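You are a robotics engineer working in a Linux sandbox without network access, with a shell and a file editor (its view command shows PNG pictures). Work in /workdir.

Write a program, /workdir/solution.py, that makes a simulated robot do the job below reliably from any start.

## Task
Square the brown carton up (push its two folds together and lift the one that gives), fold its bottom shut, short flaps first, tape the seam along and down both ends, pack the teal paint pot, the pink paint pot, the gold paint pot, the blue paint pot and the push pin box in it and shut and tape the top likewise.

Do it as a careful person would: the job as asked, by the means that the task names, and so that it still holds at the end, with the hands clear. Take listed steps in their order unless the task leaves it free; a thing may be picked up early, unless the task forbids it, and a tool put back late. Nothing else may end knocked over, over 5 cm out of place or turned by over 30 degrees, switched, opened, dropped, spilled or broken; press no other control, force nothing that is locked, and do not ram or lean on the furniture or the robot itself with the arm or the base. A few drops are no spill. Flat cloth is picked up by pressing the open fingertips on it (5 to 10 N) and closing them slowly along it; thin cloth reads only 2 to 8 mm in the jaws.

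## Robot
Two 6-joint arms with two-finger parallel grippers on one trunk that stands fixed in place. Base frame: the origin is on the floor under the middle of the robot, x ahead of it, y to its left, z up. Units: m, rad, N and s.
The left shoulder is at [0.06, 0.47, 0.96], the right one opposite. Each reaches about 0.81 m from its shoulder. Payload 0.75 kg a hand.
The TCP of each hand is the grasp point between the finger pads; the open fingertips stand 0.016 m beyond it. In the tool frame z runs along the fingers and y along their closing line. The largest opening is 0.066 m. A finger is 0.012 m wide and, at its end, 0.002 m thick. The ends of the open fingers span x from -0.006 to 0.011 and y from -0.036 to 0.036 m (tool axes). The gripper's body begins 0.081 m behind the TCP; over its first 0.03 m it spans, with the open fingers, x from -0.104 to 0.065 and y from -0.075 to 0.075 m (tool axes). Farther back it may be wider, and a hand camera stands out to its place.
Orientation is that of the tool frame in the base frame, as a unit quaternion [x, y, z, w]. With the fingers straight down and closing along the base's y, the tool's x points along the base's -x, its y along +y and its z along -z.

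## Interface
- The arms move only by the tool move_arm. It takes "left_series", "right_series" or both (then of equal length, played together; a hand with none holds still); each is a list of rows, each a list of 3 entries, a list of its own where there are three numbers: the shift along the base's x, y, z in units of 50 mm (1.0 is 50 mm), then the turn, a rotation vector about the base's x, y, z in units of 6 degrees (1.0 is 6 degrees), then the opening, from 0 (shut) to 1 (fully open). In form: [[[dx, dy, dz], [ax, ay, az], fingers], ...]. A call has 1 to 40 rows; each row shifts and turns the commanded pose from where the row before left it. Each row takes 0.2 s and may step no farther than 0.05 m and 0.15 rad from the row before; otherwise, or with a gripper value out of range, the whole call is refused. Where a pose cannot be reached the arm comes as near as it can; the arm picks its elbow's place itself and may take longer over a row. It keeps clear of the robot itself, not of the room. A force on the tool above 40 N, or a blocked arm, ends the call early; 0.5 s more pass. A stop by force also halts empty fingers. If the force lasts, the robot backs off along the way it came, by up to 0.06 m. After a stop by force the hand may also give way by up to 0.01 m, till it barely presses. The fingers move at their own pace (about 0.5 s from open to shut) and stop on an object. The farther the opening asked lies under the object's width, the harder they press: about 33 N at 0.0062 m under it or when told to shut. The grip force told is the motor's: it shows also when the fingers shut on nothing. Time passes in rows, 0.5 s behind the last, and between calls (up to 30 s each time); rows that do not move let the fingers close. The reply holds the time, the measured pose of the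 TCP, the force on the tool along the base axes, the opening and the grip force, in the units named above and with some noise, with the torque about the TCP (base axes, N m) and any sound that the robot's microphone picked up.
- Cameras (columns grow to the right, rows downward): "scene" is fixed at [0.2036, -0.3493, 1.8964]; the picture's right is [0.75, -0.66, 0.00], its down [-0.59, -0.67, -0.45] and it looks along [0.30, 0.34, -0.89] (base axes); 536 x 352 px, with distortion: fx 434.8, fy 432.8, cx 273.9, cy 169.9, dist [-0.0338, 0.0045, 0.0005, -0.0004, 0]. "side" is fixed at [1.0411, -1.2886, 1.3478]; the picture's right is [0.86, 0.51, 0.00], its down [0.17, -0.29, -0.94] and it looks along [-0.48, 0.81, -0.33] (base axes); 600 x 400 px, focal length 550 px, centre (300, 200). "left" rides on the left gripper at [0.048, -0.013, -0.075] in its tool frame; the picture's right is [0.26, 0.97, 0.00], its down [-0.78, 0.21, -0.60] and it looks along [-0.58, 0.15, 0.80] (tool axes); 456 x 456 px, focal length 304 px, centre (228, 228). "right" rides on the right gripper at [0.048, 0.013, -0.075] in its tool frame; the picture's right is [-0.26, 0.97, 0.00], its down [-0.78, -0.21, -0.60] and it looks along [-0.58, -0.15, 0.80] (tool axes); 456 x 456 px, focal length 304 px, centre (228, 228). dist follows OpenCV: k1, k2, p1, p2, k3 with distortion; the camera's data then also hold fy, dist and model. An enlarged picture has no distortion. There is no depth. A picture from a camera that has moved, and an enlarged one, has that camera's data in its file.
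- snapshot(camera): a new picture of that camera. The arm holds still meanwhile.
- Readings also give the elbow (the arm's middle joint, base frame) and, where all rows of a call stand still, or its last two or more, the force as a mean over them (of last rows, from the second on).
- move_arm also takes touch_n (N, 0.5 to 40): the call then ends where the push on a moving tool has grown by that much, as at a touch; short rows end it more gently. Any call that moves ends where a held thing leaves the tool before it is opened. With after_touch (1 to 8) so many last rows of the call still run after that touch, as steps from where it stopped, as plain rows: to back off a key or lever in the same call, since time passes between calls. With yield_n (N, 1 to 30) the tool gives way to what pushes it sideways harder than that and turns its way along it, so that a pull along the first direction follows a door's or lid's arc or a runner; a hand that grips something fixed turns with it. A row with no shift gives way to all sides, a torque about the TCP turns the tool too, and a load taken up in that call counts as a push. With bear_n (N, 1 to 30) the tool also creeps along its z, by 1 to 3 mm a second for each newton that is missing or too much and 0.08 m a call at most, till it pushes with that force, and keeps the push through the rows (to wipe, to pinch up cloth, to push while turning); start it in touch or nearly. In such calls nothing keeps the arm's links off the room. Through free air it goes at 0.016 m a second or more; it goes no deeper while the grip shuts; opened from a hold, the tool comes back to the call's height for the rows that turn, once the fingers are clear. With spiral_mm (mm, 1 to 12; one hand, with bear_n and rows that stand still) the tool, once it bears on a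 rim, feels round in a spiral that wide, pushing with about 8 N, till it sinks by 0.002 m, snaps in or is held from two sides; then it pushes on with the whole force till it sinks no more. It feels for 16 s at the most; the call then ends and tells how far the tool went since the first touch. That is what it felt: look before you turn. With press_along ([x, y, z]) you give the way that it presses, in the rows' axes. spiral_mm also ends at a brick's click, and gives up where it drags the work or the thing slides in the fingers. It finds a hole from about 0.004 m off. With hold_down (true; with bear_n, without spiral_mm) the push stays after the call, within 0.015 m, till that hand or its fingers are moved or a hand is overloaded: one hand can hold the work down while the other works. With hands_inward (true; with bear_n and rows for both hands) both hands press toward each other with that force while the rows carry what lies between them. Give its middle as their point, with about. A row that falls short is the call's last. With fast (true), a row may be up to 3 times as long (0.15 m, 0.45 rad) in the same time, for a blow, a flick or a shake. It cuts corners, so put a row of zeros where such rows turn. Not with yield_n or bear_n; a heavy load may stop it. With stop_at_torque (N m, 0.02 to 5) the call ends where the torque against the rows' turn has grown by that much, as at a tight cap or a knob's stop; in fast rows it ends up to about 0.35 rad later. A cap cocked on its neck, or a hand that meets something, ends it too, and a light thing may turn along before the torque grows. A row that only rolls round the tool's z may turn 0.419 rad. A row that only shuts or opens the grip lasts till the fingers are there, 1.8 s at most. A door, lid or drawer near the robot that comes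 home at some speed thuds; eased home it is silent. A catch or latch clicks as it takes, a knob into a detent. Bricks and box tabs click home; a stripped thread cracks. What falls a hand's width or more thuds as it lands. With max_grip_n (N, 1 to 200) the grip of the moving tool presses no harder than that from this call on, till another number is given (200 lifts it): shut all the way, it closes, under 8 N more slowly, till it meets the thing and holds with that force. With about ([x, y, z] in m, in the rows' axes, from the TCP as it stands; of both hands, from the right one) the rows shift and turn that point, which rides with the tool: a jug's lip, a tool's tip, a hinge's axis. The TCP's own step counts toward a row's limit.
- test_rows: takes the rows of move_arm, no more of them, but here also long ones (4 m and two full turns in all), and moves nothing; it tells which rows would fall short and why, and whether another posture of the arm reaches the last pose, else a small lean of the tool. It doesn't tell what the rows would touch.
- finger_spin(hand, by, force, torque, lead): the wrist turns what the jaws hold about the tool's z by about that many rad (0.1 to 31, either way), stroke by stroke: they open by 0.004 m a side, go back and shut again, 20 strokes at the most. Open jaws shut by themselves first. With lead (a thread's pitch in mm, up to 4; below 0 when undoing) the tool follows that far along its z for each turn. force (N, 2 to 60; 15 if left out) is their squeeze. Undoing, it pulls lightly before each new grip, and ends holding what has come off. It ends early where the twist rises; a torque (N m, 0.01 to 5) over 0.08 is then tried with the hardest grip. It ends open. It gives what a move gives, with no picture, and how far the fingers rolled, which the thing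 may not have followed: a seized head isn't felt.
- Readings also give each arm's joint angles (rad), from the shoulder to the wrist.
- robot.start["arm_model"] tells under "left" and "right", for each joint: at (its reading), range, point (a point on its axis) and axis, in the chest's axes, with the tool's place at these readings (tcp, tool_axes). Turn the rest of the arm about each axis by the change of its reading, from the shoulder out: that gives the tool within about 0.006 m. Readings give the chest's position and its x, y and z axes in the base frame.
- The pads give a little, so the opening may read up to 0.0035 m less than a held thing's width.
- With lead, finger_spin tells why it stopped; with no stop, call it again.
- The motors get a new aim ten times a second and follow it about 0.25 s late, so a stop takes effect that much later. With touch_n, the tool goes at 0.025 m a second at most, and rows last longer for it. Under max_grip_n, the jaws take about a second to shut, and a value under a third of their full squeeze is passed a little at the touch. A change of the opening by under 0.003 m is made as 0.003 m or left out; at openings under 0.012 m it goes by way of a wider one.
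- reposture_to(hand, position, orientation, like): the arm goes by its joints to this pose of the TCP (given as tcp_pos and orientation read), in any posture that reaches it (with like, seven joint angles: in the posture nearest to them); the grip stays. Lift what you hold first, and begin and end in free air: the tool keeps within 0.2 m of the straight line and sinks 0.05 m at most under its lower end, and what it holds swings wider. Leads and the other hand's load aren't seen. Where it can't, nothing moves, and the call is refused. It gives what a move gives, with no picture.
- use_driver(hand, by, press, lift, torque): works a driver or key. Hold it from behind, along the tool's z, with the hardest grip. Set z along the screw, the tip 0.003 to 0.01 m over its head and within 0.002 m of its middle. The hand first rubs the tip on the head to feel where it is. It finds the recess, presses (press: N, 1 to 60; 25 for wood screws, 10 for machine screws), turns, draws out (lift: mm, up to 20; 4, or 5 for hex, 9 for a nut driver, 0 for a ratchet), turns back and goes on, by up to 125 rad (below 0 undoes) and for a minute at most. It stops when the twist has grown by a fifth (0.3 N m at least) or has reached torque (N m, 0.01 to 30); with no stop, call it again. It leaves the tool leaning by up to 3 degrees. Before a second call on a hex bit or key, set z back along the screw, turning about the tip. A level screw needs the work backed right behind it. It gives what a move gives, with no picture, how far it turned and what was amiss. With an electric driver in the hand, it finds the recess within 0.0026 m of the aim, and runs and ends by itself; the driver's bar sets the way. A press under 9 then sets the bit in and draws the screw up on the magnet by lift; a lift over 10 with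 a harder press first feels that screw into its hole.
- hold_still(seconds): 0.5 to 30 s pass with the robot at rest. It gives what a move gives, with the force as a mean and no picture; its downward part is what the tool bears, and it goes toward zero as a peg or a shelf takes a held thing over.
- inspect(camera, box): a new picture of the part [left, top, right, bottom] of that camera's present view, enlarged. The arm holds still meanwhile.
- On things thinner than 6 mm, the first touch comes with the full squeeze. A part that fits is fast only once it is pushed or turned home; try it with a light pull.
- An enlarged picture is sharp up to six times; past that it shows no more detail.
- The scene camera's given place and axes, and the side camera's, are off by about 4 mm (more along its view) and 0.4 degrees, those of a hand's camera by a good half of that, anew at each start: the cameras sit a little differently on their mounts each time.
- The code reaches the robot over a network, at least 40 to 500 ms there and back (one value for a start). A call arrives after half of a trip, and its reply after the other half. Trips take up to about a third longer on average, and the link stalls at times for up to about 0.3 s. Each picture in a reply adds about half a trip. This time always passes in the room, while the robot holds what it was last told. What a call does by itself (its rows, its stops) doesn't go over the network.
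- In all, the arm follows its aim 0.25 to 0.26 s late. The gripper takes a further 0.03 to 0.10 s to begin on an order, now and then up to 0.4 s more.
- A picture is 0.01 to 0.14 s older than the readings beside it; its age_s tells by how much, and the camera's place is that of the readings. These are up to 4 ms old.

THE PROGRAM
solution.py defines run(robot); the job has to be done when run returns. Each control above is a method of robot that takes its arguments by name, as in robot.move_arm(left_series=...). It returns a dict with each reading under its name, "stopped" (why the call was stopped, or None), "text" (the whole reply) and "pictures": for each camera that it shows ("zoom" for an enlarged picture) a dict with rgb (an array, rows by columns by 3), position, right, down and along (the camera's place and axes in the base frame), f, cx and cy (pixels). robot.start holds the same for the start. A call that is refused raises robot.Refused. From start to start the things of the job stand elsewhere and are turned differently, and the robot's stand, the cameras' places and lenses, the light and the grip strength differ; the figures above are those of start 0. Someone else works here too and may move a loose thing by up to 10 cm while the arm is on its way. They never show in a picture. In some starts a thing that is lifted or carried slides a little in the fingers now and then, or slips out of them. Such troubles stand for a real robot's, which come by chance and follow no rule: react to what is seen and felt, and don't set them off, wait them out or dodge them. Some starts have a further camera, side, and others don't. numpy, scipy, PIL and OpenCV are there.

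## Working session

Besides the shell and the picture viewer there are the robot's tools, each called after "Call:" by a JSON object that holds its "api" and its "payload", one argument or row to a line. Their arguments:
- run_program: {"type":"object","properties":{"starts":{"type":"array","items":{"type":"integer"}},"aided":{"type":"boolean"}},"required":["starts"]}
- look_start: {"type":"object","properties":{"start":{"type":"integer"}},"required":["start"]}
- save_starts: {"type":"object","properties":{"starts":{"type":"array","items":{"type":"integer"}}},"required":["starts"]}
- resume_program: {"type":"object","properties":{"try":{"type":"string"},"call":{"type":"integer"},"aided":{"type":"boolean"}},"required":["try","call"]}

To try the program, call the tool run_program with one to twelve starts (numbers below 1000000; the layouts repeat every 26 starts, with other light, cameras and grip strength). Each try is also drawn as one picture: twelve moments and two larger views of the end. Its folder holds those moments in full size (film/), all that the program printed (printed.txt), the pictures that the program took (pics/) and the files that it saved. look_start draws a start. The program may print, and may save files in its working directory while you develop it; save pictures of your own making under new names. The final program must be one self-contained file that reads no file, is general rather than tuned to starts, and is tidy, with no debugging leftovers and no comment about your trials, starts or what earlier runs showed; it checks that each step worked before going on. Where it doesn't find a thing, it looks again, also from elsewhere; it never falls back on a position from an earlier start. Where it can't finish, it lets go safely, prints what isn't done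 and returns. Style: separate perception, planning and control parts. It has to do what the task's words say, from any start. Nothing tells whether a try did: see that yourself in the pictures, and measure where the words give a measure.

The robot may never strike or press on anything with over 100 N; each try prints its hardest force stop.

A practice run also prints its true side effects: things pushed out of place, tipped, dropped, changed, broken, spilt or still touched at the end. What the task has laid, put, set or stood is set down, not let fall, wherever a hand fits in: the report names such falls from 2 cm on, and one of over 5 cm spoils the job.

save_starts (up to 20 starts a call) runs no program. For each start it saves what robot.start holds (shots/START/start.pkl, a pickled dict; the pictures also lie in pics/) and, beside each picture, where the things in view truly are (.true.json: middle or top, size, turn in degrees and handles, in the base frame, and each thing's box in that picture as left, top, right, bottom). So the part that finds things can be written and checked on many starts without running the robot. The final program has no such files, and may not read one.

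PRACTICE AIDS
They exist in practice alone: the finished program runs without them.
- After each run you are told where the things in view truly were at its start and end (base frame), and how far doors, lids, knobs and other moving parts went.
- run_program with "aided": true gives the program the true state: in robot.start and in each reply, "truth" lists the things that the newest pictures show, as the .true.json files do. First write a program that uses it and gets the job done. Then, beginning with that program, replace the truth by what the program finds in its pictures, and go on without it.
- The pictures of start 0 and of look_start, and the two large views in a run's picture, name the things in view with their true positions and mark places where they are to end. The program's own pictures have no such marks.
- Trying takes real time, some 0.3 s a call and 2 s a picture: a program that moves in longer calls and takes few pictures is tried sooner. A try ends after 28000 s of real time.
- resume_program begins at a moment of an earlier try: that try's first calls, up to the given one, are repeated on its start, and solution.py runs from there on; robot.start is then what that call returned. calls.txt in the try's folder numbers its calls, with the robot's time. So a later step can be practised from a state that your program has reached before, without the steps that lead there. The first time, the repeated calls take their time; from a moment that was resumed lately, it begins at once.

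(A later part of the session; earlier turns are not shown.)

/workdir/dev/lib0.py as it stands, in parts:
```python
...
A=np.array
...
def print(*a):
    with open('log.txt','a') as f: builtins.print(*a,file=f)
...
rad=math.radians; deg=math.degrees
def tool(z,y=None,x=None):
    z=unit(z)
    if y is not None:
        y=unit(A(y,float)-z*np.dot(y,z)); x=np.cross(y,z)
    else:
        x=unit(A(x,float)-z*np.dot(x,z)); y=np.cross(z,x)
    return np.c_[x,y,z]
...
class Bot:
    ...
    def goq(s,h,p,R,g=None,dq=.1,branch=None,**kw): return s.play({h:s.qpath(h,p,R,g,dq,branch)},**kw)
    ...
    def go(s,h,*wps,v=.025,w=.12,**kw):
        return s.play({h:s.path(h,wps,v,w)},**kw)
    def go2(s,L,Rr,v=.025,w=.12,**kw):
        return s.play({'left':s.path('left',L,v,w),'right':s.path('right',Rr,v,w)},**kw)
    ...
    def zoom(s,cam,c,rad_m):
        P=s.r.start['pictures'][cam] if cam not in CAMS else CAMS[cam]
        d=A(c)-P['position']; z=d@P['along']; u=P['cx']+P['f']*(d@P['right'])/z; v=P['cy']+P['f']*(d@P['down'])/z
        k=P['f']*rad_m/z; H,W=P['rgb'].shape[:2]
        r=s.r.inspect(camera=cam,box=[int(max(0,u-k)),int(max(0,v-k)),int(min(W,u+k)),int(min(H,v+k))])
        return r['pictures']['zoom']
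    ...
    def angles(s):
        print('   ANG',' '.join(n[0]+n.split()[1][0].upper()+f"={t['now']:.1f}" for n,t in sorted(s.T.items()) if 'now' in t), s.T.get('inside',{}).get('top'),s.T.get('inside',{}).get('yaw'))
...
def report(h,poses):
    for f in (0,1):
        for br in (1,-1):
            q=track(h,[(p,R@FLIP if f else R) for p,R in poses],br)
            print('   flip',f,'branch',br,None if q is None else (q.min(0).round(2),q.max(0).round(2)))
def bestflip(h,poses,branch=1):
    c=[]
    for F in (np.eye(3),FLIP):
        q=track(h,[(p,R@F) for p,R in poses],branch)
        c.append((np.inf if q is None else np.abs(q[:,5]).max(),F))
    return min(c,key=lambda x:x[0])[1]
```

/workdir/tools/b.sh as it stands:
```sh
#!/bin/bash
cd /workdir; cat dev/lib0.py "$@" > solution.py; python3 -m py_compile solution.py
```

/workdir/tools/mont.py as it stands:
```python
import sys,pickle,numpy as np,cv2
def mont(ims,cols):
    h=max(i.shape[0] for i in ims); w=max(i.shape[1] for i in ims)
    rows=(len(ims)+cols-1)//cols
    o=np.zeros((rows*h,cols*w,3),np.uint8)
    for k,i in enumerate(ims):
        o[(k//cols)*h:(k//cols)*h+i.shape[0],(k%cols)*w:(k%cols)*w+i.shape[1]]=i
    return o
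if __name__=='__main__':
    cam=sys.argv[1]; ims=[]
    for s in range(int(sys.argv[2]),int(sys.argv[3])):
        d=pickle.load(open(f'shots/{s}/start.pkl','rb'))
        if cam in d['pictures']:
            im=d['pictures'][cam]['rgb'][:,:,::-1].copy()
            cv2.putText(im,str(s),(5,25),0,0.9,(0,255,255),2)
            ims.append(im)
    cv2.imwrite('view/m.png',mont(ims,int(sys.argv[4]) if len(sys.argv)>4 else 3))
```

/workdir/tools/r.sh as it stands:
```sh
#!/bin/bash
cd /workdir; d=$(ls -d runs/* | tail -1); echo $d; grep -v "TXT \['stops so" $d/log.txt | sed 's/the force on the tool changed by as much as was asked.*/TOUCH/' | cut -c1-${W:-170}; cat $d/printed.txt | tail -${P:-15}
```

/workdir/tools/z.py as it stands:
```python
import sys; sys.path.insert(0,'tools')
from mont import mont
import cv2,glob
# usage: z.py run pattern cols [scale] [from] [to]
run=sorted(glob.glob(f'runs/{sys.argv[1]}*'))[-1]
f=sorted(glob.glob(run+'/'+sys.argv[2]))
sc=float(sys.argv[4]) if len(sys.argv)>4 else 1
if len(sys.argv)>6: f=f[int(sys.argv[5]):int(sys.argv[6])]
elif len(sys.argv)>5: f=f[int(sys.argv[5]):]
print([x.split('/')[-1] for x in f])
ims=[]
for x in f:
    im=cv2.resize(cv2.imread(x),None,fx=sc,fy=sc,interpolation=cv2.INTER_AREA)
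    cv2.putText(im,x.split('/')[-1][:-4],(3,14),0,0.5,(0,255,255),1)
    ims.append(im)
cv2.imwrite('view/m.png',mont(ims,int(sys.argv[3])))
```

View /workdir/view/m.png

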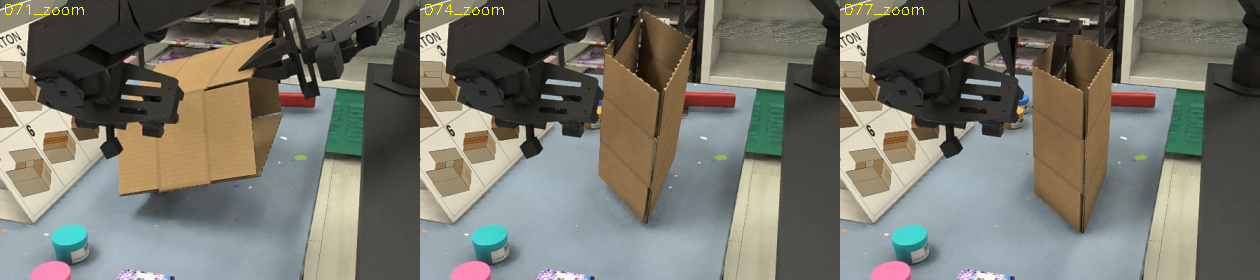

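```bash
cd /workdir && cat > dev/e12.py <<'E'
def run(robot):
    b=Bot(robot,('027',54,20))
    X=A([0,-1,0.]); Y=A([1,0,0.]); Z=A([0,0,1.])
    def tl(a,D): return -Z*np.cos(rad(a))+D*np.sin(rad(a))
    mid=A([.4085,-.063,.965])
    def G(th):
        d=X*(.14+.15*np.cos(rad(th)))+Y*(.15*np.sin(rad(th))+.004); return mid-d/2,mid+d/2
    RL=tool(tl(40,X),y=Y); RR=tool(tl(-40,X),y=-Y)
    g1,g2=G(47.2)
    print(bestflip('left',[(g1,RL)]),bestflip('right',[(g2,RR)])); report('left',[(g1,RL)]); report('right',[(g2,RR)])
    b.go('right',(b.p['right']+Z*.06+X*.02,tool(tl(-30,X),y=b.R['right'][:,1])))
    b.goq('right',g2-RR[:,2]*.07,RR,.6,branch=1)
    b.goq('left',g1-RL[:,2]*.07,RL,.6,branch=1)
    b.go2([(g1,RL)],[(g2,RR)],v=.01)
    b.go2([(None,None,0)],[(None,None,0)]); b.angles()
    cur=47
    def to(th):
        nonlocal cur
        ts=np.linspace(cur,th,int(abs(th-cur)/8)+2)[1:]; cur=th
        b.go2([(G(t)[0],RL) for t in ts],[(G(t)[1],RR) for t in ts],v=.015); b.angles()
    for mx,back in ((110,75),(135,85),(155,90)):
        to(mx)
        b.zoom('side',mid-Z*.08,.25)
        to(back)
        b.go2([(None,None,1)],[(None,None,1)],quiet=True); b.r.hold_still(seconds=1); b.angles()
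        b.go2([(None,None,0)],[(None,None,0)],quiet=True)
E
tools/b.sh dev/e12.py
```

```text
(no output)
```

Call:
{"api": "resume_program", "payload": {
  "try": "027_start20",
  "call": 54,
  "aided": true
}}

```text
start 20: the program ran to its end; ended at 160 s after 23 calls; force stops 1, the hardest at 40 N; side effects: kit carton left bottom is still touched; kit carton back bottom is still touched; kit carton right bottom is still touched; kit carton front bottom is still touched; picture: runs/028_start20/film.png
truly, at the start (base frame, m): brown carton middle [0.43, 0.025, 0.742], turned -90.0 degrees; teal paint pot middle [0.59, 0.215, 0.76], turned -79.0 degrees; brown carton inside top [0.388, 0.025, 0.818], turned -90.0 degrees; pink paint pot middle [0.57, 0.3, 0.76], turned -76.0 degrees; gold paint pot middle [0.605, -0.285, 0.76], turned -99.0 degrees; blue paint pot middle [0.62, -0.37, 0.76], turned -103.0 degrees; push pin box middle [0.45, 0.28, 0.757], turned -87.0 degrees; brown carton back bottom flap middle [0.344, -0.125, 0.751], turned to 0.0 degrees (shut 90.0, open 0.0); brown carton back wall middle [0.43, -0.125, 0.751], turned to 178.0 degrees (shut 90.0, open 0.0); brown carton front bottom flap middle [0.344, 0.025, 0.742], turned to 0.0 degrees (shut 90.0, open 0.0); brown carton left bottom flap middle [0.348, 0.055, 0.748], turned to 0.0 degrees (shut 90.0, open 0.0); brown carton back top flap middle [0.516, -0.125, 0.751], turned to 0.0 degrees (shut 90.0, open 0.0); brown carton left wall middle [0.43, 0.055, 0.748], turned to 2.0 degrees (shut 90.0, open 0.0); brown carton front top flap middle [0.516, 0.025, 0.742], turned to 0.0 degrees (shut 90.0, open 0.0); brown carton left top flap middle [0.512, 0.055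, 0.748], turned to 0.0 degrees (shut 90.0, open 0.0); red tape gun middle [0.442, -0.421, 0.769], turned 10.0 degrees
truly, at the end (base frame, m): brown carton middle [0.478, 0.013, 0.865], turned -78.0 degrees; teal paint pot middle [0.59, 0.215, 0.76], turned -79.0 degrees; brown carton inside top [0.557, 0.029, 0.898], turned -78.0 degrees; pink paint pot middle [0.57, 0.3, 0.76], turned -76.0 degrees; gold paint pot middle [0.605, -0.285, 0.76], turned -99.0 degrees; blue paint pot middle [0.62, -0.37, 0.76], turned -103.0 degrees; push pin box middle [0.447, 0.281, 0.757], turned -88.0 degrees; brown carton left bottom flap middle [0.483, 0.044, 0.946], turned to 6.2 degrees (shut 90.0, open 0.0); brown carton right bottom flap middle [0.522, -0.162, 0.946], turned to -5.9 degrees (shut 90.0, open 0.0); brown carton front bottom flap middle [0.483, 0.014, 0.951], turned to -6.1 degrees (shut 90.0, open 0.0); brown carton back bottom flap middle [0.522, -0.131, 0.949], turned to 6.7 degrees (shut 90.0, open 0.0); brown carton left wall middle [0.478, 0.044, 0.864], turned to 2.0 degrees (shut 90.0, open 0.0); brown carton right wall middle [0.516, -0.163, 0.864], turned to 2.0 degrees (shut 90.0, open 0.0); brown carton back wall middle [0.517, -0.132, 0.863], turned to 178.0 degrees (shut 90.0, open 0.0); brown carton left top flap middle [0.469, 0.042, 0.782], turned to -0.5 degrees (shut 90.0, open 0.0); brown carton front top flap middle [0.467, 0.011, 0.779], turned to -1.1 degrees (shut 90.0, open 0.0)
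truly, parts that move: brown carton back bottom flap turns from 90 (shut) to 0 (open) degrees: 0 at the start, -9 to 6.8 on the way, 6.7 at the end; brown carton back wall turns from 90 (shut) to 0 (open) degrees: 178 at the start, 130 to 178 on the way, 178 at the end; brown carton front bottom flap turns from 90 (shut) to 0 (open) degrees: 0 at the start, -7 to 0.3 on the way, -6.1 at the end; brown carton left bottom flap turns from 90 (shut) to 0 (open) degrees: 0 at the start, 0 to 7.1 on the way, 6.2 at the end; brown carton back top flap turns from 90 (shut) to 0 (open) degrees: 0 at the start, 0 to 3.3 on the way, 1.3 at the end; brown carton left wall turns from 90 (shut) to 0 (open) degrees: 2 at the start, 2 to 50 on the way, 2 at the end; brown carton front top flap turns from 90 (shut) to 0 (open) degrees: 0 at the start, -2.1 to 1.9 on the way, -1.1 at the end; brown carton left top flap turns from 90 (shut) to 0 (open) degrees: 0 at the start, -0.7 to 0 on the way, -0.5 at the end
```

```bash
cd /workdir && tools/r.sh; python3 tools/z.py 028 'pics/*zoom.png' 3 0.7 -3
```

```text
runs/028_start20
[[1. 0. 0.]
 [0. 1. 0.]
 [0. 0. 1.]] [[1. 0. 0.]
 [0. 1. 0.]
 [0. 0. 1.]]
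   flip 0 branch 1 (array([-0.77,  0.24,  1.73, -0.72,  0.78,  1.23]), array([-0.77,  0.24,  1.73, -0.72,  0.78,  1.23]))
   flip 0 branch -1 (array([-0.77,  0.24,  1.73,  2.42, -0.78, -1.92]), array([-0.77,  0.24,  1.73,  2.42, -0.78, -1.92]))
   flip 1 branch 1 (array([-0.77,  0.24,  1.73, -0.72,  0.78, -1.92]), array([-0.77,  0.24,  1.73, -0.72,  0.78, -1.92]))
   flip 1 branch -1 (array([-0.77,  0.24,  1.73,  2.42, -0.78,  1.23]), array([-0.77,  0.24,  1.73,  2.42, -0.78,  1.23]))
   flip 0 branch 1 (array([ 0.37,  0.33,  1.6 ,  0.76,  1.06, -1.53]), array([ 0.37,  0.33,  1.6 ,  0.76,  1.06, -1.53]))
   flip 0 branch -1 (array([ 0.37,  0.33,  1.6 , -2.38, -1.06,  1.61]), array([ 0.37,  0.33,  1.6 , -2.38, -1.06,  1.61]))
   flip 1 branch 1 (array([0.37, 0.33, 1.6 , 0.76, 1.06, 1.61]), array([0.37, 0.33, 1.6 , 0.76, 1.06, 1.61]))
   flip 1 branch -1 (array([ 0.37,  0.33,  1.6 , -2.38, -1.06, -1.53]), array([ 0.37,  0.33,  1.6 , -2.38, -1.06, -1.53]))
#55 r p 479 -66 1013 e 2 0 -8 | -0 1 -1 F 14 10 3 w 65.9
   q [ 0.63  0.59  0.92  0.43  1.33 -0.95] -> [ 0.27  0.23  1.56  0.72  1.23 -1.51]
#56 r p 468 -230 1017 e 2 -1 -1 | 0 1 -1 F 9 3 1 w 40.1
   q [-0.17  0.19  1.78 -0.91  1.2   1.78] -> [-0.69  0.09  1.75 -0.67  0.93  1.2 ]
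#57 l p 356 100 1009 e 5 -3 -10 | 1 1 0 F -0 0 -5 w 40.1
#58 l p 362 64 970 e 10 6 5 | 0 -0 2 F -6 11 5 w 40.5
#58 r p 475 -199 982 e 9 -15 17 | 1 -1 -2 F -1 -8 9 w 40.5
#59 l p 375 75 970 e 24 17 5 | 0 -1 3 F -3 18 8 w 24.1
#59 r p 483 -213 982 e 17 -29 17 | 1 -2 -3 F -1 -15 13 w 26.2
   ANG bB=-4.0 bW=150.8 fB=-3.4 lB=5.4 lT=-0.7 lW=29.2 rB=6.1 rT=-0.7 rW=29.2 [0.457, 0.004, 0.906] -83.0
#60 l p 406 80 969 e 70 98 4 | 1 -1 10 F 10 -4 1 w 10.1
#60 r p 515 -213 981 e 34 -106 16 | -1 -3 -5 F 5 -1 5 w 16.9
   STOPPED stopped in row 6 (left hand): the force on the tool passed its limit at 40 N (the readings are from after the stop); the commanded pose is now the mea
   ANG bB=2.0 bW=178.0 fB=-0.9 lB=1.2 lT=-0.6 lW=2.0 rB=-1.4 rT=-2.5 rW=2.0 [0.503, 0.033, 0.904] -71.0
#62 l p 422 82 969 e 88 55 4 | 2 -1 12 F 8 -4 1 w 8.6
#62 r p 526 -212 980 e 43 -60 15 | -2 -3 -7 F 5 0 6 w 17.5
   STOPPED stopped in row 7 (left hand): the arm was blocked; the commanded pose is now the measured one
   ANG bB=4.2 bW=178.0 fB=-3.9 fT=-1.4 lB=4.1 lT=-0.6 lW=2.0 rB=-3.5 rT=-4.6 [0.518, 0.034, 0.901] -72.0
   STOPPED SHORT ["row 1 (row 1: the arm can't take that pose from this posture; short by 0.0 m and 0.052 rad)"]
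   ANG bB=1.0 bW=159.2 fB=-0.8 fT=-1.3 lB=1.1 lT=-0.6 lW=20.8 rB=-0.9 rT=-1.2 [0.494, 0.018, 0.905] -80.0
#66 l p 424 92 968 e 71 138 3 | 2 -2 15 F -2 3 0 w 7.2
#66 r p 521 -208 981 e 57 -128 16 | -2 -3 -5 F -1 -1 4 w 14.3
   STOPPED stopped in row 7 (left hand): the arm was blocked; the commanded pose is now the measured one
   ANG bB=2.6 bW=178.0 fB=-4.8 fT=-1.2 lB=4.9 lT=-0.6 lW=2.0 rB=-2.0 rT=-3.8 [0.521, 0.042, 0.903] -74.0
#68 l p 446 85 968 e 115 71 3 | 2 -2 15 F 8 -5 3 w 7.0
#68 r p 537 -216 979 e 51 -76 14 | -3 -4 -10 F 6 -1 5 w 16.1
   STOPPED stopped in row 7 (right hand): the arm was blocked; the commanded pose is now the measured one
   ANG bB=5.4 bW=178.0 fB=-5.8 fT=-2.1 lB=5.9 lT=-0.6 lW=2.0 rB=-4.6 rT=-4.7 [0.541, 0.033, 0.9] -75.0
   ANG bB=0.7 bW=160.6 fB=-0.6 fT=-1.3 lB=0.7 lT=-0.6 lW=19.4 rB=-0.8 rT=-1.0 [0.508, 0.014, 0.902] -79.0
#72 l p 438 94 965 e 63 155 0 | 2 -2 15 F -3 6 1 w 7.2
#72 r p 532 -206 982 e 90 -141 17 | -2 -4 -7 F 6 2 4 w 15.8
   STOPPED stopped in row 8 (left hand): the arm was blocked; the commanded pose is now the measured one
   ANG bB=5.3 bW=178.0 fB=-5.5 fT=-1.1 lB=5.6 lT=-0.6 lW=2.0 rB=-4.6 rT=-3.7 [0.534, 0.043, 0.901] -74.0
#74 l p 463 82 965 e 131 74 -0 | 3 -2 15 F 9 -7 4 w 6.8
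#74 r p 542 -222 980 e 56 -89 15 | -4 -5 -12 F 1 -2 4 w 16.7
   STOPPED stopped in row 7 (right hand): the arm was blocked; the commanded pose is now the measured one
   ANG bB=6.8 bW=178.0 fB=-5.1 lB=5.2 lT=-0.6 lW=2.0 rB=-6.0 rT=-4.7 rW=2.0 [0.556, 0.026, 0.9] -77.0
   ANG bB=0.6 bW=160.8 fB=-0.7 lB=0.8 lT=-0.6 lW=19.2 rB=-0.7 rT=-1.1 rW=19.2 [0.52, 0.006, 0.903] -81.0
['087_zoom.png', '094_zoom.png', '102_zoom.png']
```

View /workdir/view/m.png

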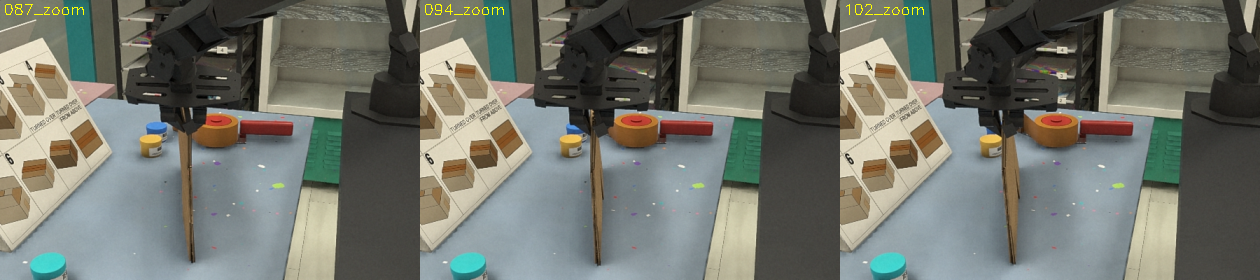

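```bash
cd /workdir; ls; ls dev tools; cat dev/lib0.py
```

```text
__pycache__
dev
pics
runs
shots
solution.py
start0
tools
view
dev:
e1.py
e10.py
e11.py
e12.py
e2.py
e3.py
e4.py
e5.py
e6.py
e7.py
e8.py
e9.py
lib0.py

tools:
b.sh
layouts.py
mont.py
r.sh
rect.py
stiff.py
z.py
import math, pickle
import numpy as np, cv2
from scipy.spatial.transform import Rotation as Rot
np.set_printoptions(precision=4,suppress=True,linewidth=200)
A=np.array
import builtins
def print(*a):
    with open('log.txt','a') as f: builtins.print(*a,file=f)
def unit(v): v=A(v,float); return v/np.linalg.norm(v)
def rv(v): return Rot.from_rotvec(v).as_matrix()
def logR(R): return Rot.from_matrix(R).as_rotvec()
def Rx(a): return rv([a,0,0])
def Ry(a): return rv([0,a,0])
def Rz(a): return rv([0,0,a])
rad=math.radians; deg=math.degrees
def tool(z,y=None,x=None):
    z=unit(z)
    if y is not None:
        y=unit(A(y,float)-z*np.dot(y,z)); x=np.cross(y,z)
    else:
        x=unit(A(x,float)-z*np.dot(x,z)); y=np.cross(z,x)
    return np.c_[x,y,z]
SH={'left':A([.06,.47,.96]),'right':A([.06,-.47,.96])}
LO=A([-3.054,-1.815,0.035,-3.054,-1.832,-3.054]); HI=A([3.054,1.221,3.106,3.054,2.199,3.054])
def canon(h,q7):
    s=-1 if h=='left' else 1
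    return A([s*q7[0],q7[1],q7[3],s*q7[4],q7[5],s*q7[6]])
def uncanon(h,q):
    s=-1 if h=='left' else 1
    return [float(v) for v in (s*q[0],q[1],0,q[2],s*q[3],q[4],s*q[5])]
def fk(h,q,full=False):
    R=Rz(q[0])@Ry(q[1]); e=SH[h]+R@[.06,0,.3]
    R=R@Ry(q[2]); w=e+R@[0,0,.3]
    R=R@Rz(q[3])@Ry(q[4])@Rz(q[5])
    p=w+R@[0,0,.2]
    return (p,R,e,w) if full else (p,R)
def wrap(a): return (a+np.pi)%(2*np.pi)-np.pi
def ik(h,p,R):
    w=A(p)-R[:,2]*.2-SH[h]
    q0=math.atan2(w[1],w[0]); r=math.hypot(w[0],w[1]); d=np.linalg.norm(w)
    l1=math.hypot(.06,.3); o=math.atan2(.06,.3)
    c=(d*d-l1*l1-.09)/(2*l1*.3)
    if abs(c)>1: return []
    b=math.acos(c)
    a=math.atan2(r,w[2])-math.atan2(.3*math.sin(b),l1+.3*math.cos(b))
    q1=a-o; q2=b+o
    M=(Rz(q0)@Ry(q1+q2)).T@R
    out=[]
    for s in (1,-1):
        q4=s*math.acos(np.clip(M[2,2],-1,1))
        q3=math.atan2(s*M[1,2],s*M[0,2]); q5=math.atan2(s*M[2,1],-s*M[2,0])
        q=A([q0,q1,q2,q3,q4,q5])
        if np.all(q>=LO) and np.all(q<=HI): out.append(q)
    return out
class Count:
    def __init__(s,r,b): s._r=r; s._b=b; s.start=r.start
    def __getattr__(s,n):
        f=getattr(s._r,n)
        def g(**kw):
            s._b.n+=1; r=f(**kw); s._b.take(r); return r
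        return g
class Bot:
    def __init__(s,robot,resume=None):
        s.r=Count(robot,s); s.log=[]; s.cmd={}; s.g={}; s.n=0; s.mem={}
        s.take(robot.start)
        if resume:
            import glob
            L=pickle.load(open(glob.glob(f'/workdir/runs/{resume[0]}*/calls.pkl')[0],'rb')); s.n=resume[1]
            s.log=[x for x in L if len(x)<4 or x[3]<=s.n]; x=s.log[-1]; s.take(x[1]); s.take(robot.start); s.cmd=dict(x[0])
            s.g=dict(x[4]) if len(x)>4 else {h:s.w[h]/.066 for h in SH}
            if len(x)>5: s.mem=x[5]; s.hold=s.mem.get('hold')
            st=pickle.load(open('/workdir/shots/%d/start.pkl'%resume[2],'rb'))
            for c in ('scene','side'): CAMS[c]=st['pictures'][c]
            return
        for h in SH:
            s.cmd[h]=(s.p[h].copy(),s.R[h].copy()); s.g[h]=1.0 if s.w[h]>0.06 else 0.0
    def take(s,r):
        s.last=r
        if 'left_tcp_pos' in r:
            s.p={h:A(r[h+'_tcp_pos']) for h in SH}
            s.q={h:canon(h,r[h+'_joint angles']) for h in SH}
            s.R={h:Rot.from_quat(r[h+'_orientation']).as_matrix() for h in SH}
            s.F={h:A(r[h+'_wrist_force']) for h in SH}
            s.w={h:r[h+'_width'] for h in SH}
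        if 'truth' in r: s.T={t['name'].replace('brown carton ','').replace('brown ',''):t for t in r['truth']}
    def path(s,h,wps,v=.025,w=.12):
        """wps: list of (p,R,g)"""
        p,R=s.cmd[h]; g=s.g[h]; out=[]
        for wp in wps:
            P,Q,G=(list(wp)+[None,None])[:3]
            P=p if P is None else A(P,float); Q=R if Q is None else Q; G=g if G is None else G
            d=logR(Q@R.T); n=max(1,int(np.ceil(max(np.linalg.norm(P-p)/v,np.linalg.norm(d)/w))))
            for i in range(1,n+1): out.append((p+(P-p)*i/n,rv(d*i/n)@R,G))
            p,R,g=P,Q,G
        return out
    def play(s,paths,quiet=False,**kw):
        n=max(len(x) for x in paths.values())
        paths={h:x+[x[-1]]*(n-len(x)) for h,x in paths.items()}
        for a in range(0,n,40):
            args={}
            for h,x in paths.items():
                p,R=s.cmd[h]; rows=[]
                for P,Q,G in x[a:a+40]:
                    rows.append([((P-p)/.05).tolist(),(logR(Q@R.T)/rad(6)).tolist(),float(G)]); p,R=P,Q
                args[h+'_series']=rows; s.cmd[h]=(p,R); s.g[h]=G
            r=s.r.move_arm(**args,**kw)
            if not quiet:
                for h in paths: s.show(h)
            short=[v for k,v in r.items() if 'out of reach' in k]
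            if short and not r['stopped']: r['stopped']='SHORT '+str(short)
            if r['stopped']:
                print('   STOPPED',r['stopped'][:150])
                for h in paths: s.cmd[h]=(s.p[h].copy(),s.R[h].copy())
            s.log.append((dict(s.cmd),{k:v for k,v in r.items() if k not in('pictures','text')},kw,s.n,dict(s.g),dict(s.mem))); pickle.dump(s.log,open('calls.pkl','wb'))
            if r['stopped']: return r
            ex=[l for l in r['text'].split('\n') if not l.startswith(('left','right','clock','chest','stops so'))]
            if ex: print('   TXT',ex)
        return r
    def qpath(s,h,p,R,g=None,dq=.1,branch=None):
        q0=min(ik(h,*s.cmd[h]) or [s.q[h]],key=lambda q:np.abs(q-s.q[h]).sum())
        sol=ik(h,p,R)
        if branch: sol=[q for q in sol if q[4]*branch>0]
        q1=min(sol,key=lambda q:np.abs(q-q0).sum())
        print('   q',q0.round(2),'->',q1.round(2))
        g=s.g[h] if g is None else g
        n=int(np.ceil(max(np.abs(q1-q0).max()/dq,1)))
        while True:
            ps=[fk(h,q0+(q1-q0)*i/n) for i in range(n+1)]
            if all(np.linalg.norm(a[0]-c[0])<.03 and np.linalg.norm(logR(a[1]@c[1].T))<.13 for a,c in zip(ps,ps[1:])): break
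            n+=1
        return [(a[0],a[1],g) for a in ps[1:]]
    def goq(s,h,p,R,g=None,dq=.1,branch=None,**kw): return s.play({h:s.qpath(h,p,R,g,dq,branch)},**kw)
    def show(s,h):
        f=lambda v:' '.join(f'{x:.0f}' for x in v)
        print(f'#{s.n} {h[0]} p',f(s.p[h]*1e3),'e',f((s.p[h]-s.cmd[h][0])*1e3),'|',f(np.degrees(logR(s.R[h]@s.cmd[h][1].T))),'F',f(s.F[h]),'w',round(s.w[h]*1e3,1))
    def go(s,h,*wps,v=.025,w=.12,**kw):
        return s.play({h:s.path(h,wps,v,w)},**kw)
    def go2(s,L,Rr,v=.025,w=.12,**kw):
        return s.play({'left':s.path('left',L,v,w),'right':s.path('right',Rr,v,w)},**kw)
    def snap(s,cam):
        r=s.r.snapshot(camera=cam);  return r['pictures'][cam]
    def zoom(s,cam,c,rad_m):
        P=s.r.start['pictures'][cam] if cam not in CAMS else CAMS[cam]
        d=A(c)-P['position']; z=d@P['along']; u=P['cx']+P['f']*(d@P['right'])/z; v=P['cy']+P['f']*(d@P['down'])/z
        k=P['f']*rad_m/z; H,W=P['rgb'].shape[:2]
        r=s.r.inspect(camera=cam,box=[int(max(0,u-k)),int(max(0,v-k)),int(min(W,u+k)),int(min(H,v+k))])
        return r['pictures']['zoom']
    def truth(s,*names):
        for n,t in s.T.items():
            if not names or any(k in n for k in names): print('     ',n,{k:v for k,v in t.items() if k in('centre','top','yaw','tilt','now','axis','pivot','handles','size') or k not in ('name','moves','shut_open','foot_top_z')})
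    def angles(s):
        print('   ANG',' '.join(n[0]+n.split()[1][0].upper()+f"={t['now']:.1f}" for n,t in sorted(s.T.items()) if 'now' in t), s.T.get('inside',{}).get('top'),s.T.get('inside',{}).get('yaw'))
CAMS={}

def cframe(b):
    """carton frame from truth"""
    T=b.T; t=T['inside']; a=rad(t['yaw']); X=A([np.cos(a),np.sin(a),0]); Y=A([-np.sin(a),np.cos(a),0]); Z=A([0,0,1.])
    o=A(t['top'])+Y*.0421; o[2]=.74
    return o,X,Y,Z
def tip(p,R): return p-R[:,2]*.016

def gunframe(t):
    a=rad(t['yaw']); return A(t['centre']),Rz(a)
GRIP=A([-.042,-.0176,-.014]); ROLLER=A([.1415,-.0505,0])
G2T=np.diag([-1.,1,-1])   # tool axes in the gun frame
def gunpose(roller,m,phi):
    """TCP pose for the roller's middle at roller, moving along m, tilt phi (negative: handle leads)"""
    m=unit(m); dn=A([0,0,-1.]); gx=dn*np.cos(rad(phi))+m*np.sin(rad(phi)); gy=-m*np.cos(rad(phi))+dn*np.sin(rad(phi))
    G=np.c_[gx,gy,np.cross(gx,gy)]
    return A(roller)+G@(GRIP-ROLLER),G@G2T
def pickgun(b):
    c,G=gunframe(b.T['red tape gun']); p=c+G@GRIP; R=G@G2T
    b.go('right',(p+[0,0,.12],R,1))
    b.go('right',(p+[0,0,.04],R,1))
    e=b.p['right']-b.cmd['right'][0]; e[2]=0
    b.go('right',(p-e-[0,0,.004],R,1),v=.012)
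    b.go('right',(None,None,0))
    b.go('right',(p+[0,0,.2],R,0),v=.02)
    return p,R
from scipy.optimize import least_squares
def guntrue(b,G0=None):
    t=b.T['red tape gun']; c=A(t['centre']); hd=A(t['handles'][0])-c
    if G0 is None: G0=b.R['right']@G2T
    def res(v):
        G=rv(v)@G0
        return np.r_[(G@[-.0931,-.0176,0]-hd)/.0006,(deg(math.acos(np.clip(G[2,2],-1,1)))-t['tilt'])/.4,wrap(math.atan2(G[1,0],G[0,0])-rad(t['yaw']))*math.hypot(G[0,0],G[1,0])/.006,v*.5]
    G=rv(least_squares(res,np.zeros(3)).x)@G0
    return c,G
def inhand(b,say=True):
    c,G=guntrue(b); p,R=b.p['right'],b.R['right']
    b.hold=(G.T@(p-c),G.T@R)
    if say: print('   inhand',(b.hold[0]*1e3).round(1),np.degrees(logR(b.hold[1]@G2T)).round(1),'roller',((c+G@ROLLER)*1e3).round(1),'axis',G[:,2].round(3),'gx',G[:,0].round(2))
    return c+G@ROLLER,G
def gunG(m,phi):
    m=unit(m); dn=A([0,0,-1.]); gx=dn*np.cos(rad(phi))+m*np.sin(rad(phi)); gy=-m*np.cos(rad(phi))+dn*np.sin(rad(phi))
    return np.c_[gx,gy,np.cross(gx,gy)]
def gp(b,roller,m,phi):
    G=gunG(m,phi)
    return A(roller)+G@(b.hold[0]-ROLLER),G@b.hold[1]

FLIP=np.diag([-1.,-1,1])
def track(h,poses,branch=1):
    qs=[]
    for p,R in poses:
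        s=[q for q in ik(h,p,R) if q[4]*branch>0]
        if not s: return None
        if qs and np.abs(s[0]-qs[-1]).max()>2: return None
        qs.append(s[0])
    return A(qs)
def report(h,poses):
    for f in (0,1):
        for br in (1,-1):
            q=track(h,[(p,R@FLIP if f else R) for p,R in poses],br)
            print('   flip',f,'branch',br,None if q is None else (q.min(0).round(2),q.max(0).round(2)))
def bestflip(h,poses,branch=1):
    c=[]
    for F in (np.eye(3),FLIP):
        q=track(h,[(p,R@F) for p,R in poses],branch)
        c.append((np.inf if q is None else np.abs(q[:,5]).max(),F))
    return min(c,key=lambda x:x[0])[1]
```

```bash
cd /workdir; cat dev/e7.py; echo ------; cat dev/e10.py; echo -----; cat dev/e12.py; cat tools/b.sh tools/r.sh tools/z.py
```

```text
def run(robot):
    b=Bot(robot)
    for aL,aR,dzl,dzr in [(20,40,0,0),(28,35,0,.002),(5,30,0,.0)]:
        print('TRIAL',aL,aR,dzl,dzr)
        o,X,Y,Z=cframe(b); print(o,X)
        def C(x,y,z): return o+x*X+y*Y+z*Z
        def tl(a,D): return -Z*np.cos(rad(a))+D*np.sin(rad(a))
        RL=tool(tl(aL,X),y=Y); RR=tool(tl(-aR,X),y=-Y)
        b.go2([(tip(C(-.125,0,.06),RL),RL,.7)],[(tip(C(.275,0,.06),RR),RR,.7)],quiet=True)
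        b.go2([(tip(C(-.125,0,.015),RL),RL,.7)],[(tip(C(.275,0,.015),RR),RR,.7)],quiet=True)
        b.go('left',(tip(C(-.125,0,-.015),RL),),v=.004,touch_n=6)
        b.go('right',(tip(C(.275,0,-.015),RR),),v=.004,touch_n=6)
        zl=b.p['left'][2]; zr=b.p['right'][2]
        want={'left':tip(C(-.105,0,0),RL),'right':tip(C(.255,0,0),RR)}; want['left'][2]=zl+dzl-.001; want['right'][2]=zr+dzr
        RS={'left':RL,'right':RR}
        def step(dl,dr,g=.7,dz=0,quiet=False):
            n={}
            for h,d in (('left',dl),('right',dr)):
                e=want[h]-b.p[h]; e-=X*(e@X)
                n[h]=(b.cmd[h][0]+g*e+X*d+Z*dz-A([.4*abs(d),0,0])*(b.F[h]@X*np.sign(-d)>8),rv(.5*logR(RS[h]@b.R[h].T))@b.cmd[h][1])
            b.go2([n['left']],[n['right']],v=.004,quiet=quiet)
        step(0,0,0,-.003,True)
        step(.012,-.012,quiet=True)
        for i in range(10):
            step(.007,-.007,quiet=i<3)
            if abs(b.F['right']@X)>22 or b.T['left wall']['now']>4: break
        b.angles()
        for i in range(4):
            want['right'][2]+=.006
            step(.002,-.003,1); b.angles()
        b.zoom('side',C(-.105,0,.0),.05); b.zoom('side',C(.07,0,.05),.22)
        if b.T['left wall']['now']>5: break
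        b.go2([(b.p['left']-X*.03,RL)],[(b.p['right']+X*.03-Z*.02,RR)],v=.01,quiet=True)
------
def run(robot):
    b=Bot(robot,('026',47,20))
    o=A([.442,.039,.74]); X=Rz(rad(-91))[:,0]; Y=Rz(rad(-91))[:,1]; Z=A([0,0,1.])
    def C(x,y,z): return o+x*X+y*Y+z*Z
    p0,R0=b.cmd['right']
    def Rt(phi): return rv(-X*rad(phi))@R0
    b.go('right',(p0+Z*.1+Y*.02,),(p0+Z*.16+Y*.04,),v=.015); b.angles()
    b.zoom('side',C(.07,0,.1),.25)
    b.go('right',(p0+Z*.2+Y*.08,Rt(35)),(p0+Z*.18+Y*.13,Rt(70)),v=.015); b.angles()
    b.zoom('side',C(.07,0,.1),.25)
    b.go('right',(p0+Z*.125+Y*.13,Rt(70)),v=.008); b.angles()
    b.go('right',(None,None,1)); b.angles()
    b.zoom('side',C(.07,0,.1),.25); b.truth('carton','wall')
-----
def run(robot):
    b=Bot(robot,('027',54,20))
    X=A([0,-1,0.]); Y=A([1,0,0.]); Z=A([0,0,1.])
    def tl(a,D): return -Z*np.cos(rad(a))+D*np.sin(rad(a))
    mid=A([.4085,-.063,.965])
    def G(th):
        d=X*(.14+.15*np.cos(rad(th)))+Y*(.15*np.sin(rad(th))+.004); return mid-d/2,mid+d/2
    RL=tool(tl(40,X),y=Y); RR=tool(tl(-40,X),y=-Y)
    g1,g2=G(47.2)
    print(bestflip('left',[(g1,RL)]),bestflip('right',[(g2,RR)])); report('left',[(g1,RL)]); report('right',[(g2,RR)])
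    b.go('right',(b.p['right']+Z*.06+X*.02,tool(tl(-30,X),y=b.R['right'][:,1])))
    b.goq('right',g2-RR[:,2]*.07,RR,.6,branch=1)
    b.goq('left',g1-RL[:,2]*.07,RL,.6,branch=1)
    b.go2([(g1,RL)],[(g2,RR)],v=.01)
    b.go2([(None,None,0)],[(None,None,0)]); b.angles()
    cur=47
    def to(th):
        nonlocal cur
        ts=np.linspace(cur,th,int(abs(th-cur)/8)+2)[1:]; cur=th
        b.go2([(G(t)[0],RL) for t in ts],[(G(t)[1],RR) for t in ts],v=.015); b.angles()
    for mx,back in ((110,75),(135,85),(155,90)):
        to(mx)
        b.zoom('side',mid-Z*.08,.25)
        to(back)
        b.go2([(None,None,1)],[(None,None,1)],quiet=True); b.r.hold_still(seconds=1); b.angles()
        b.go2([(None,None,0)],[(None,None,0)],quiet=True)
#!/bin/bash
cd /workdir; cat dev/lib0.py "$@" > solution.py; python3 -m py_compile solution.py
#!/bin/bash
cd /workdir; d=$(ls -d runs/* | tail -1); echo $d; grep -v "TXT \['stops so" $d/log.txt | sed 's/the force on the tool changed by as much as was asked.*/TOUCH/' | cut -c1-${W:-170}; cat $d/printed.txt | tail -${P:-15}
import sys; sys.path.insert(0,'tools')
from mont import mont
import cv2,glob
# usage: z.py run pattern cols [scale] [from] [to]
run=sorted(glob.glob(f'runs/{sys.argv[1]}*'))[-1]
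f=sorted(glob.glob(run+'/'+sys.argv[2]))
sc=float(sys.argv[4]) if len(sys.argv)>4 else 1
if len(sys.argv)>6: f=f[int(sys.argv[5]):int(sys.argv[6])]
elif len(sys.argv)>5: f=f[int(sys.argv[5]):]
print([x.split('/')[-1] for x in f])
ims=[]
for x in f:
    im=cv2.resize(cv2.imread(x),None,fx=sc,fy=sc,interpolation=cv2.INTER_AREA)
    cv2.putText(im,x.split('/')[-1][:-4],(3,14),0,0.5,(0,255,255),1)
    ims.append(im)
cv2.imwrite('view/m.png',mont(ims,int(sys.argv[3])))
```

```bash
cd /workdir; ls runs; ls runs/027*; ls runs/027*/pics; cat runs/027*/log.txt | cut -c1-250 | tail -40; ls start0/pics
```

```text
003_start0
004_start4
005_start0
006_start16
007_start17
008_start17
009_start1
010_start20
011_start20
012_start2
013_start4
014_start4
015_start20
016_start20
017_start20
018_start20
019_start20
020_start20
021_start20
022_start20
023_start20
024_start20
025_start20
026_start20
027_start20
028_start20
calls.pkl
calls.txt
film
film.png
log.txt
pics
printed.txt
solution.py
071_zoom.json
071_zoom.png
074_zoom.json
074_zoom.png
077_zoom.json
077_zoom.png
#48 r p 385 -38 976 e 2 1 -18 | -3 0 1 F -1 -0 -6 w 2.5
   ANG bB=-0.0 bT=0.0 bW=130.7 fB=0.3 lB=0.0 lT=-0.7 lW=49.3 rB=-0.0 rW=49.3 [0.427, 0.01, 0.916] -90.0
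#50 r p 471 -37 1009 e -3 4 -5 | -1 -3 1 F -5 -5 -2 w 2.5
   STOPPED SHORT ['row 12 (row 12: the arm is stretched; short by 0.006 m and 0.052 rad)']
   ANG bB=-0.7 bT=0.0 bW=130.0 fB=0.3 lB=0.0 lT=-0.7 lW=50.0 rB=-0.0 rW=50.0 [0.437, -0.003, 0.931] -91.0
#52 r p 480 -46 978 e 6 -4 19 | 1 -2 -1 F 8 4 15 w 2.5
   ANG bB=6.8 bT=3.3 bW=131.0 fB=0.3 lB=0.0 lT=-0.7 lW=49.0 rB=-2.3 rW=49.0 [0.444, -0.006, 0.908] -92.0
#53 r p 478 -46 961 e 4 -5 2 | 0 -0 -1 F -1 -1 2 w 65.9
   ANG bB=0.3 bT=1.3 bW=132.8 fB=0.3 lB=0.0 lT=-0.7 lW=47.2 rB=-1.2 rW=47.2 [0.428, -0.012, 0.906] -90.0
      carton {'centre': [0.352, -0.012, 0.864], 'size': [0.21, 0.096, 0.004], 'yaw': -90.0, 'tilt': 90}
      back wall {'centre': [0.465, -0.114, 0.864], 'axis': [0.0, 0.0, 1.0], 'pivot': [0.463, -0.219, 0.864], 'now': 132.8}
      left wall {'centre': [0.41, 0.043, 0.864], 'axis': [0.0, 0.0, 1.0], 'pivot': [0.464, -0.009, 0.864], 'now': 47.2}
      right wall {'centre': [0.407, -0.17, 0.864], 'axis': [0.0, 0.0, 1.0], 'pivot': [0.353, -0.117, 0.864], 'now': 47.2}
000_left.json
000_left.png
000_right.json
000_right.png
000_scene.json
000_scene.png
000_side.json
000_side.png
```

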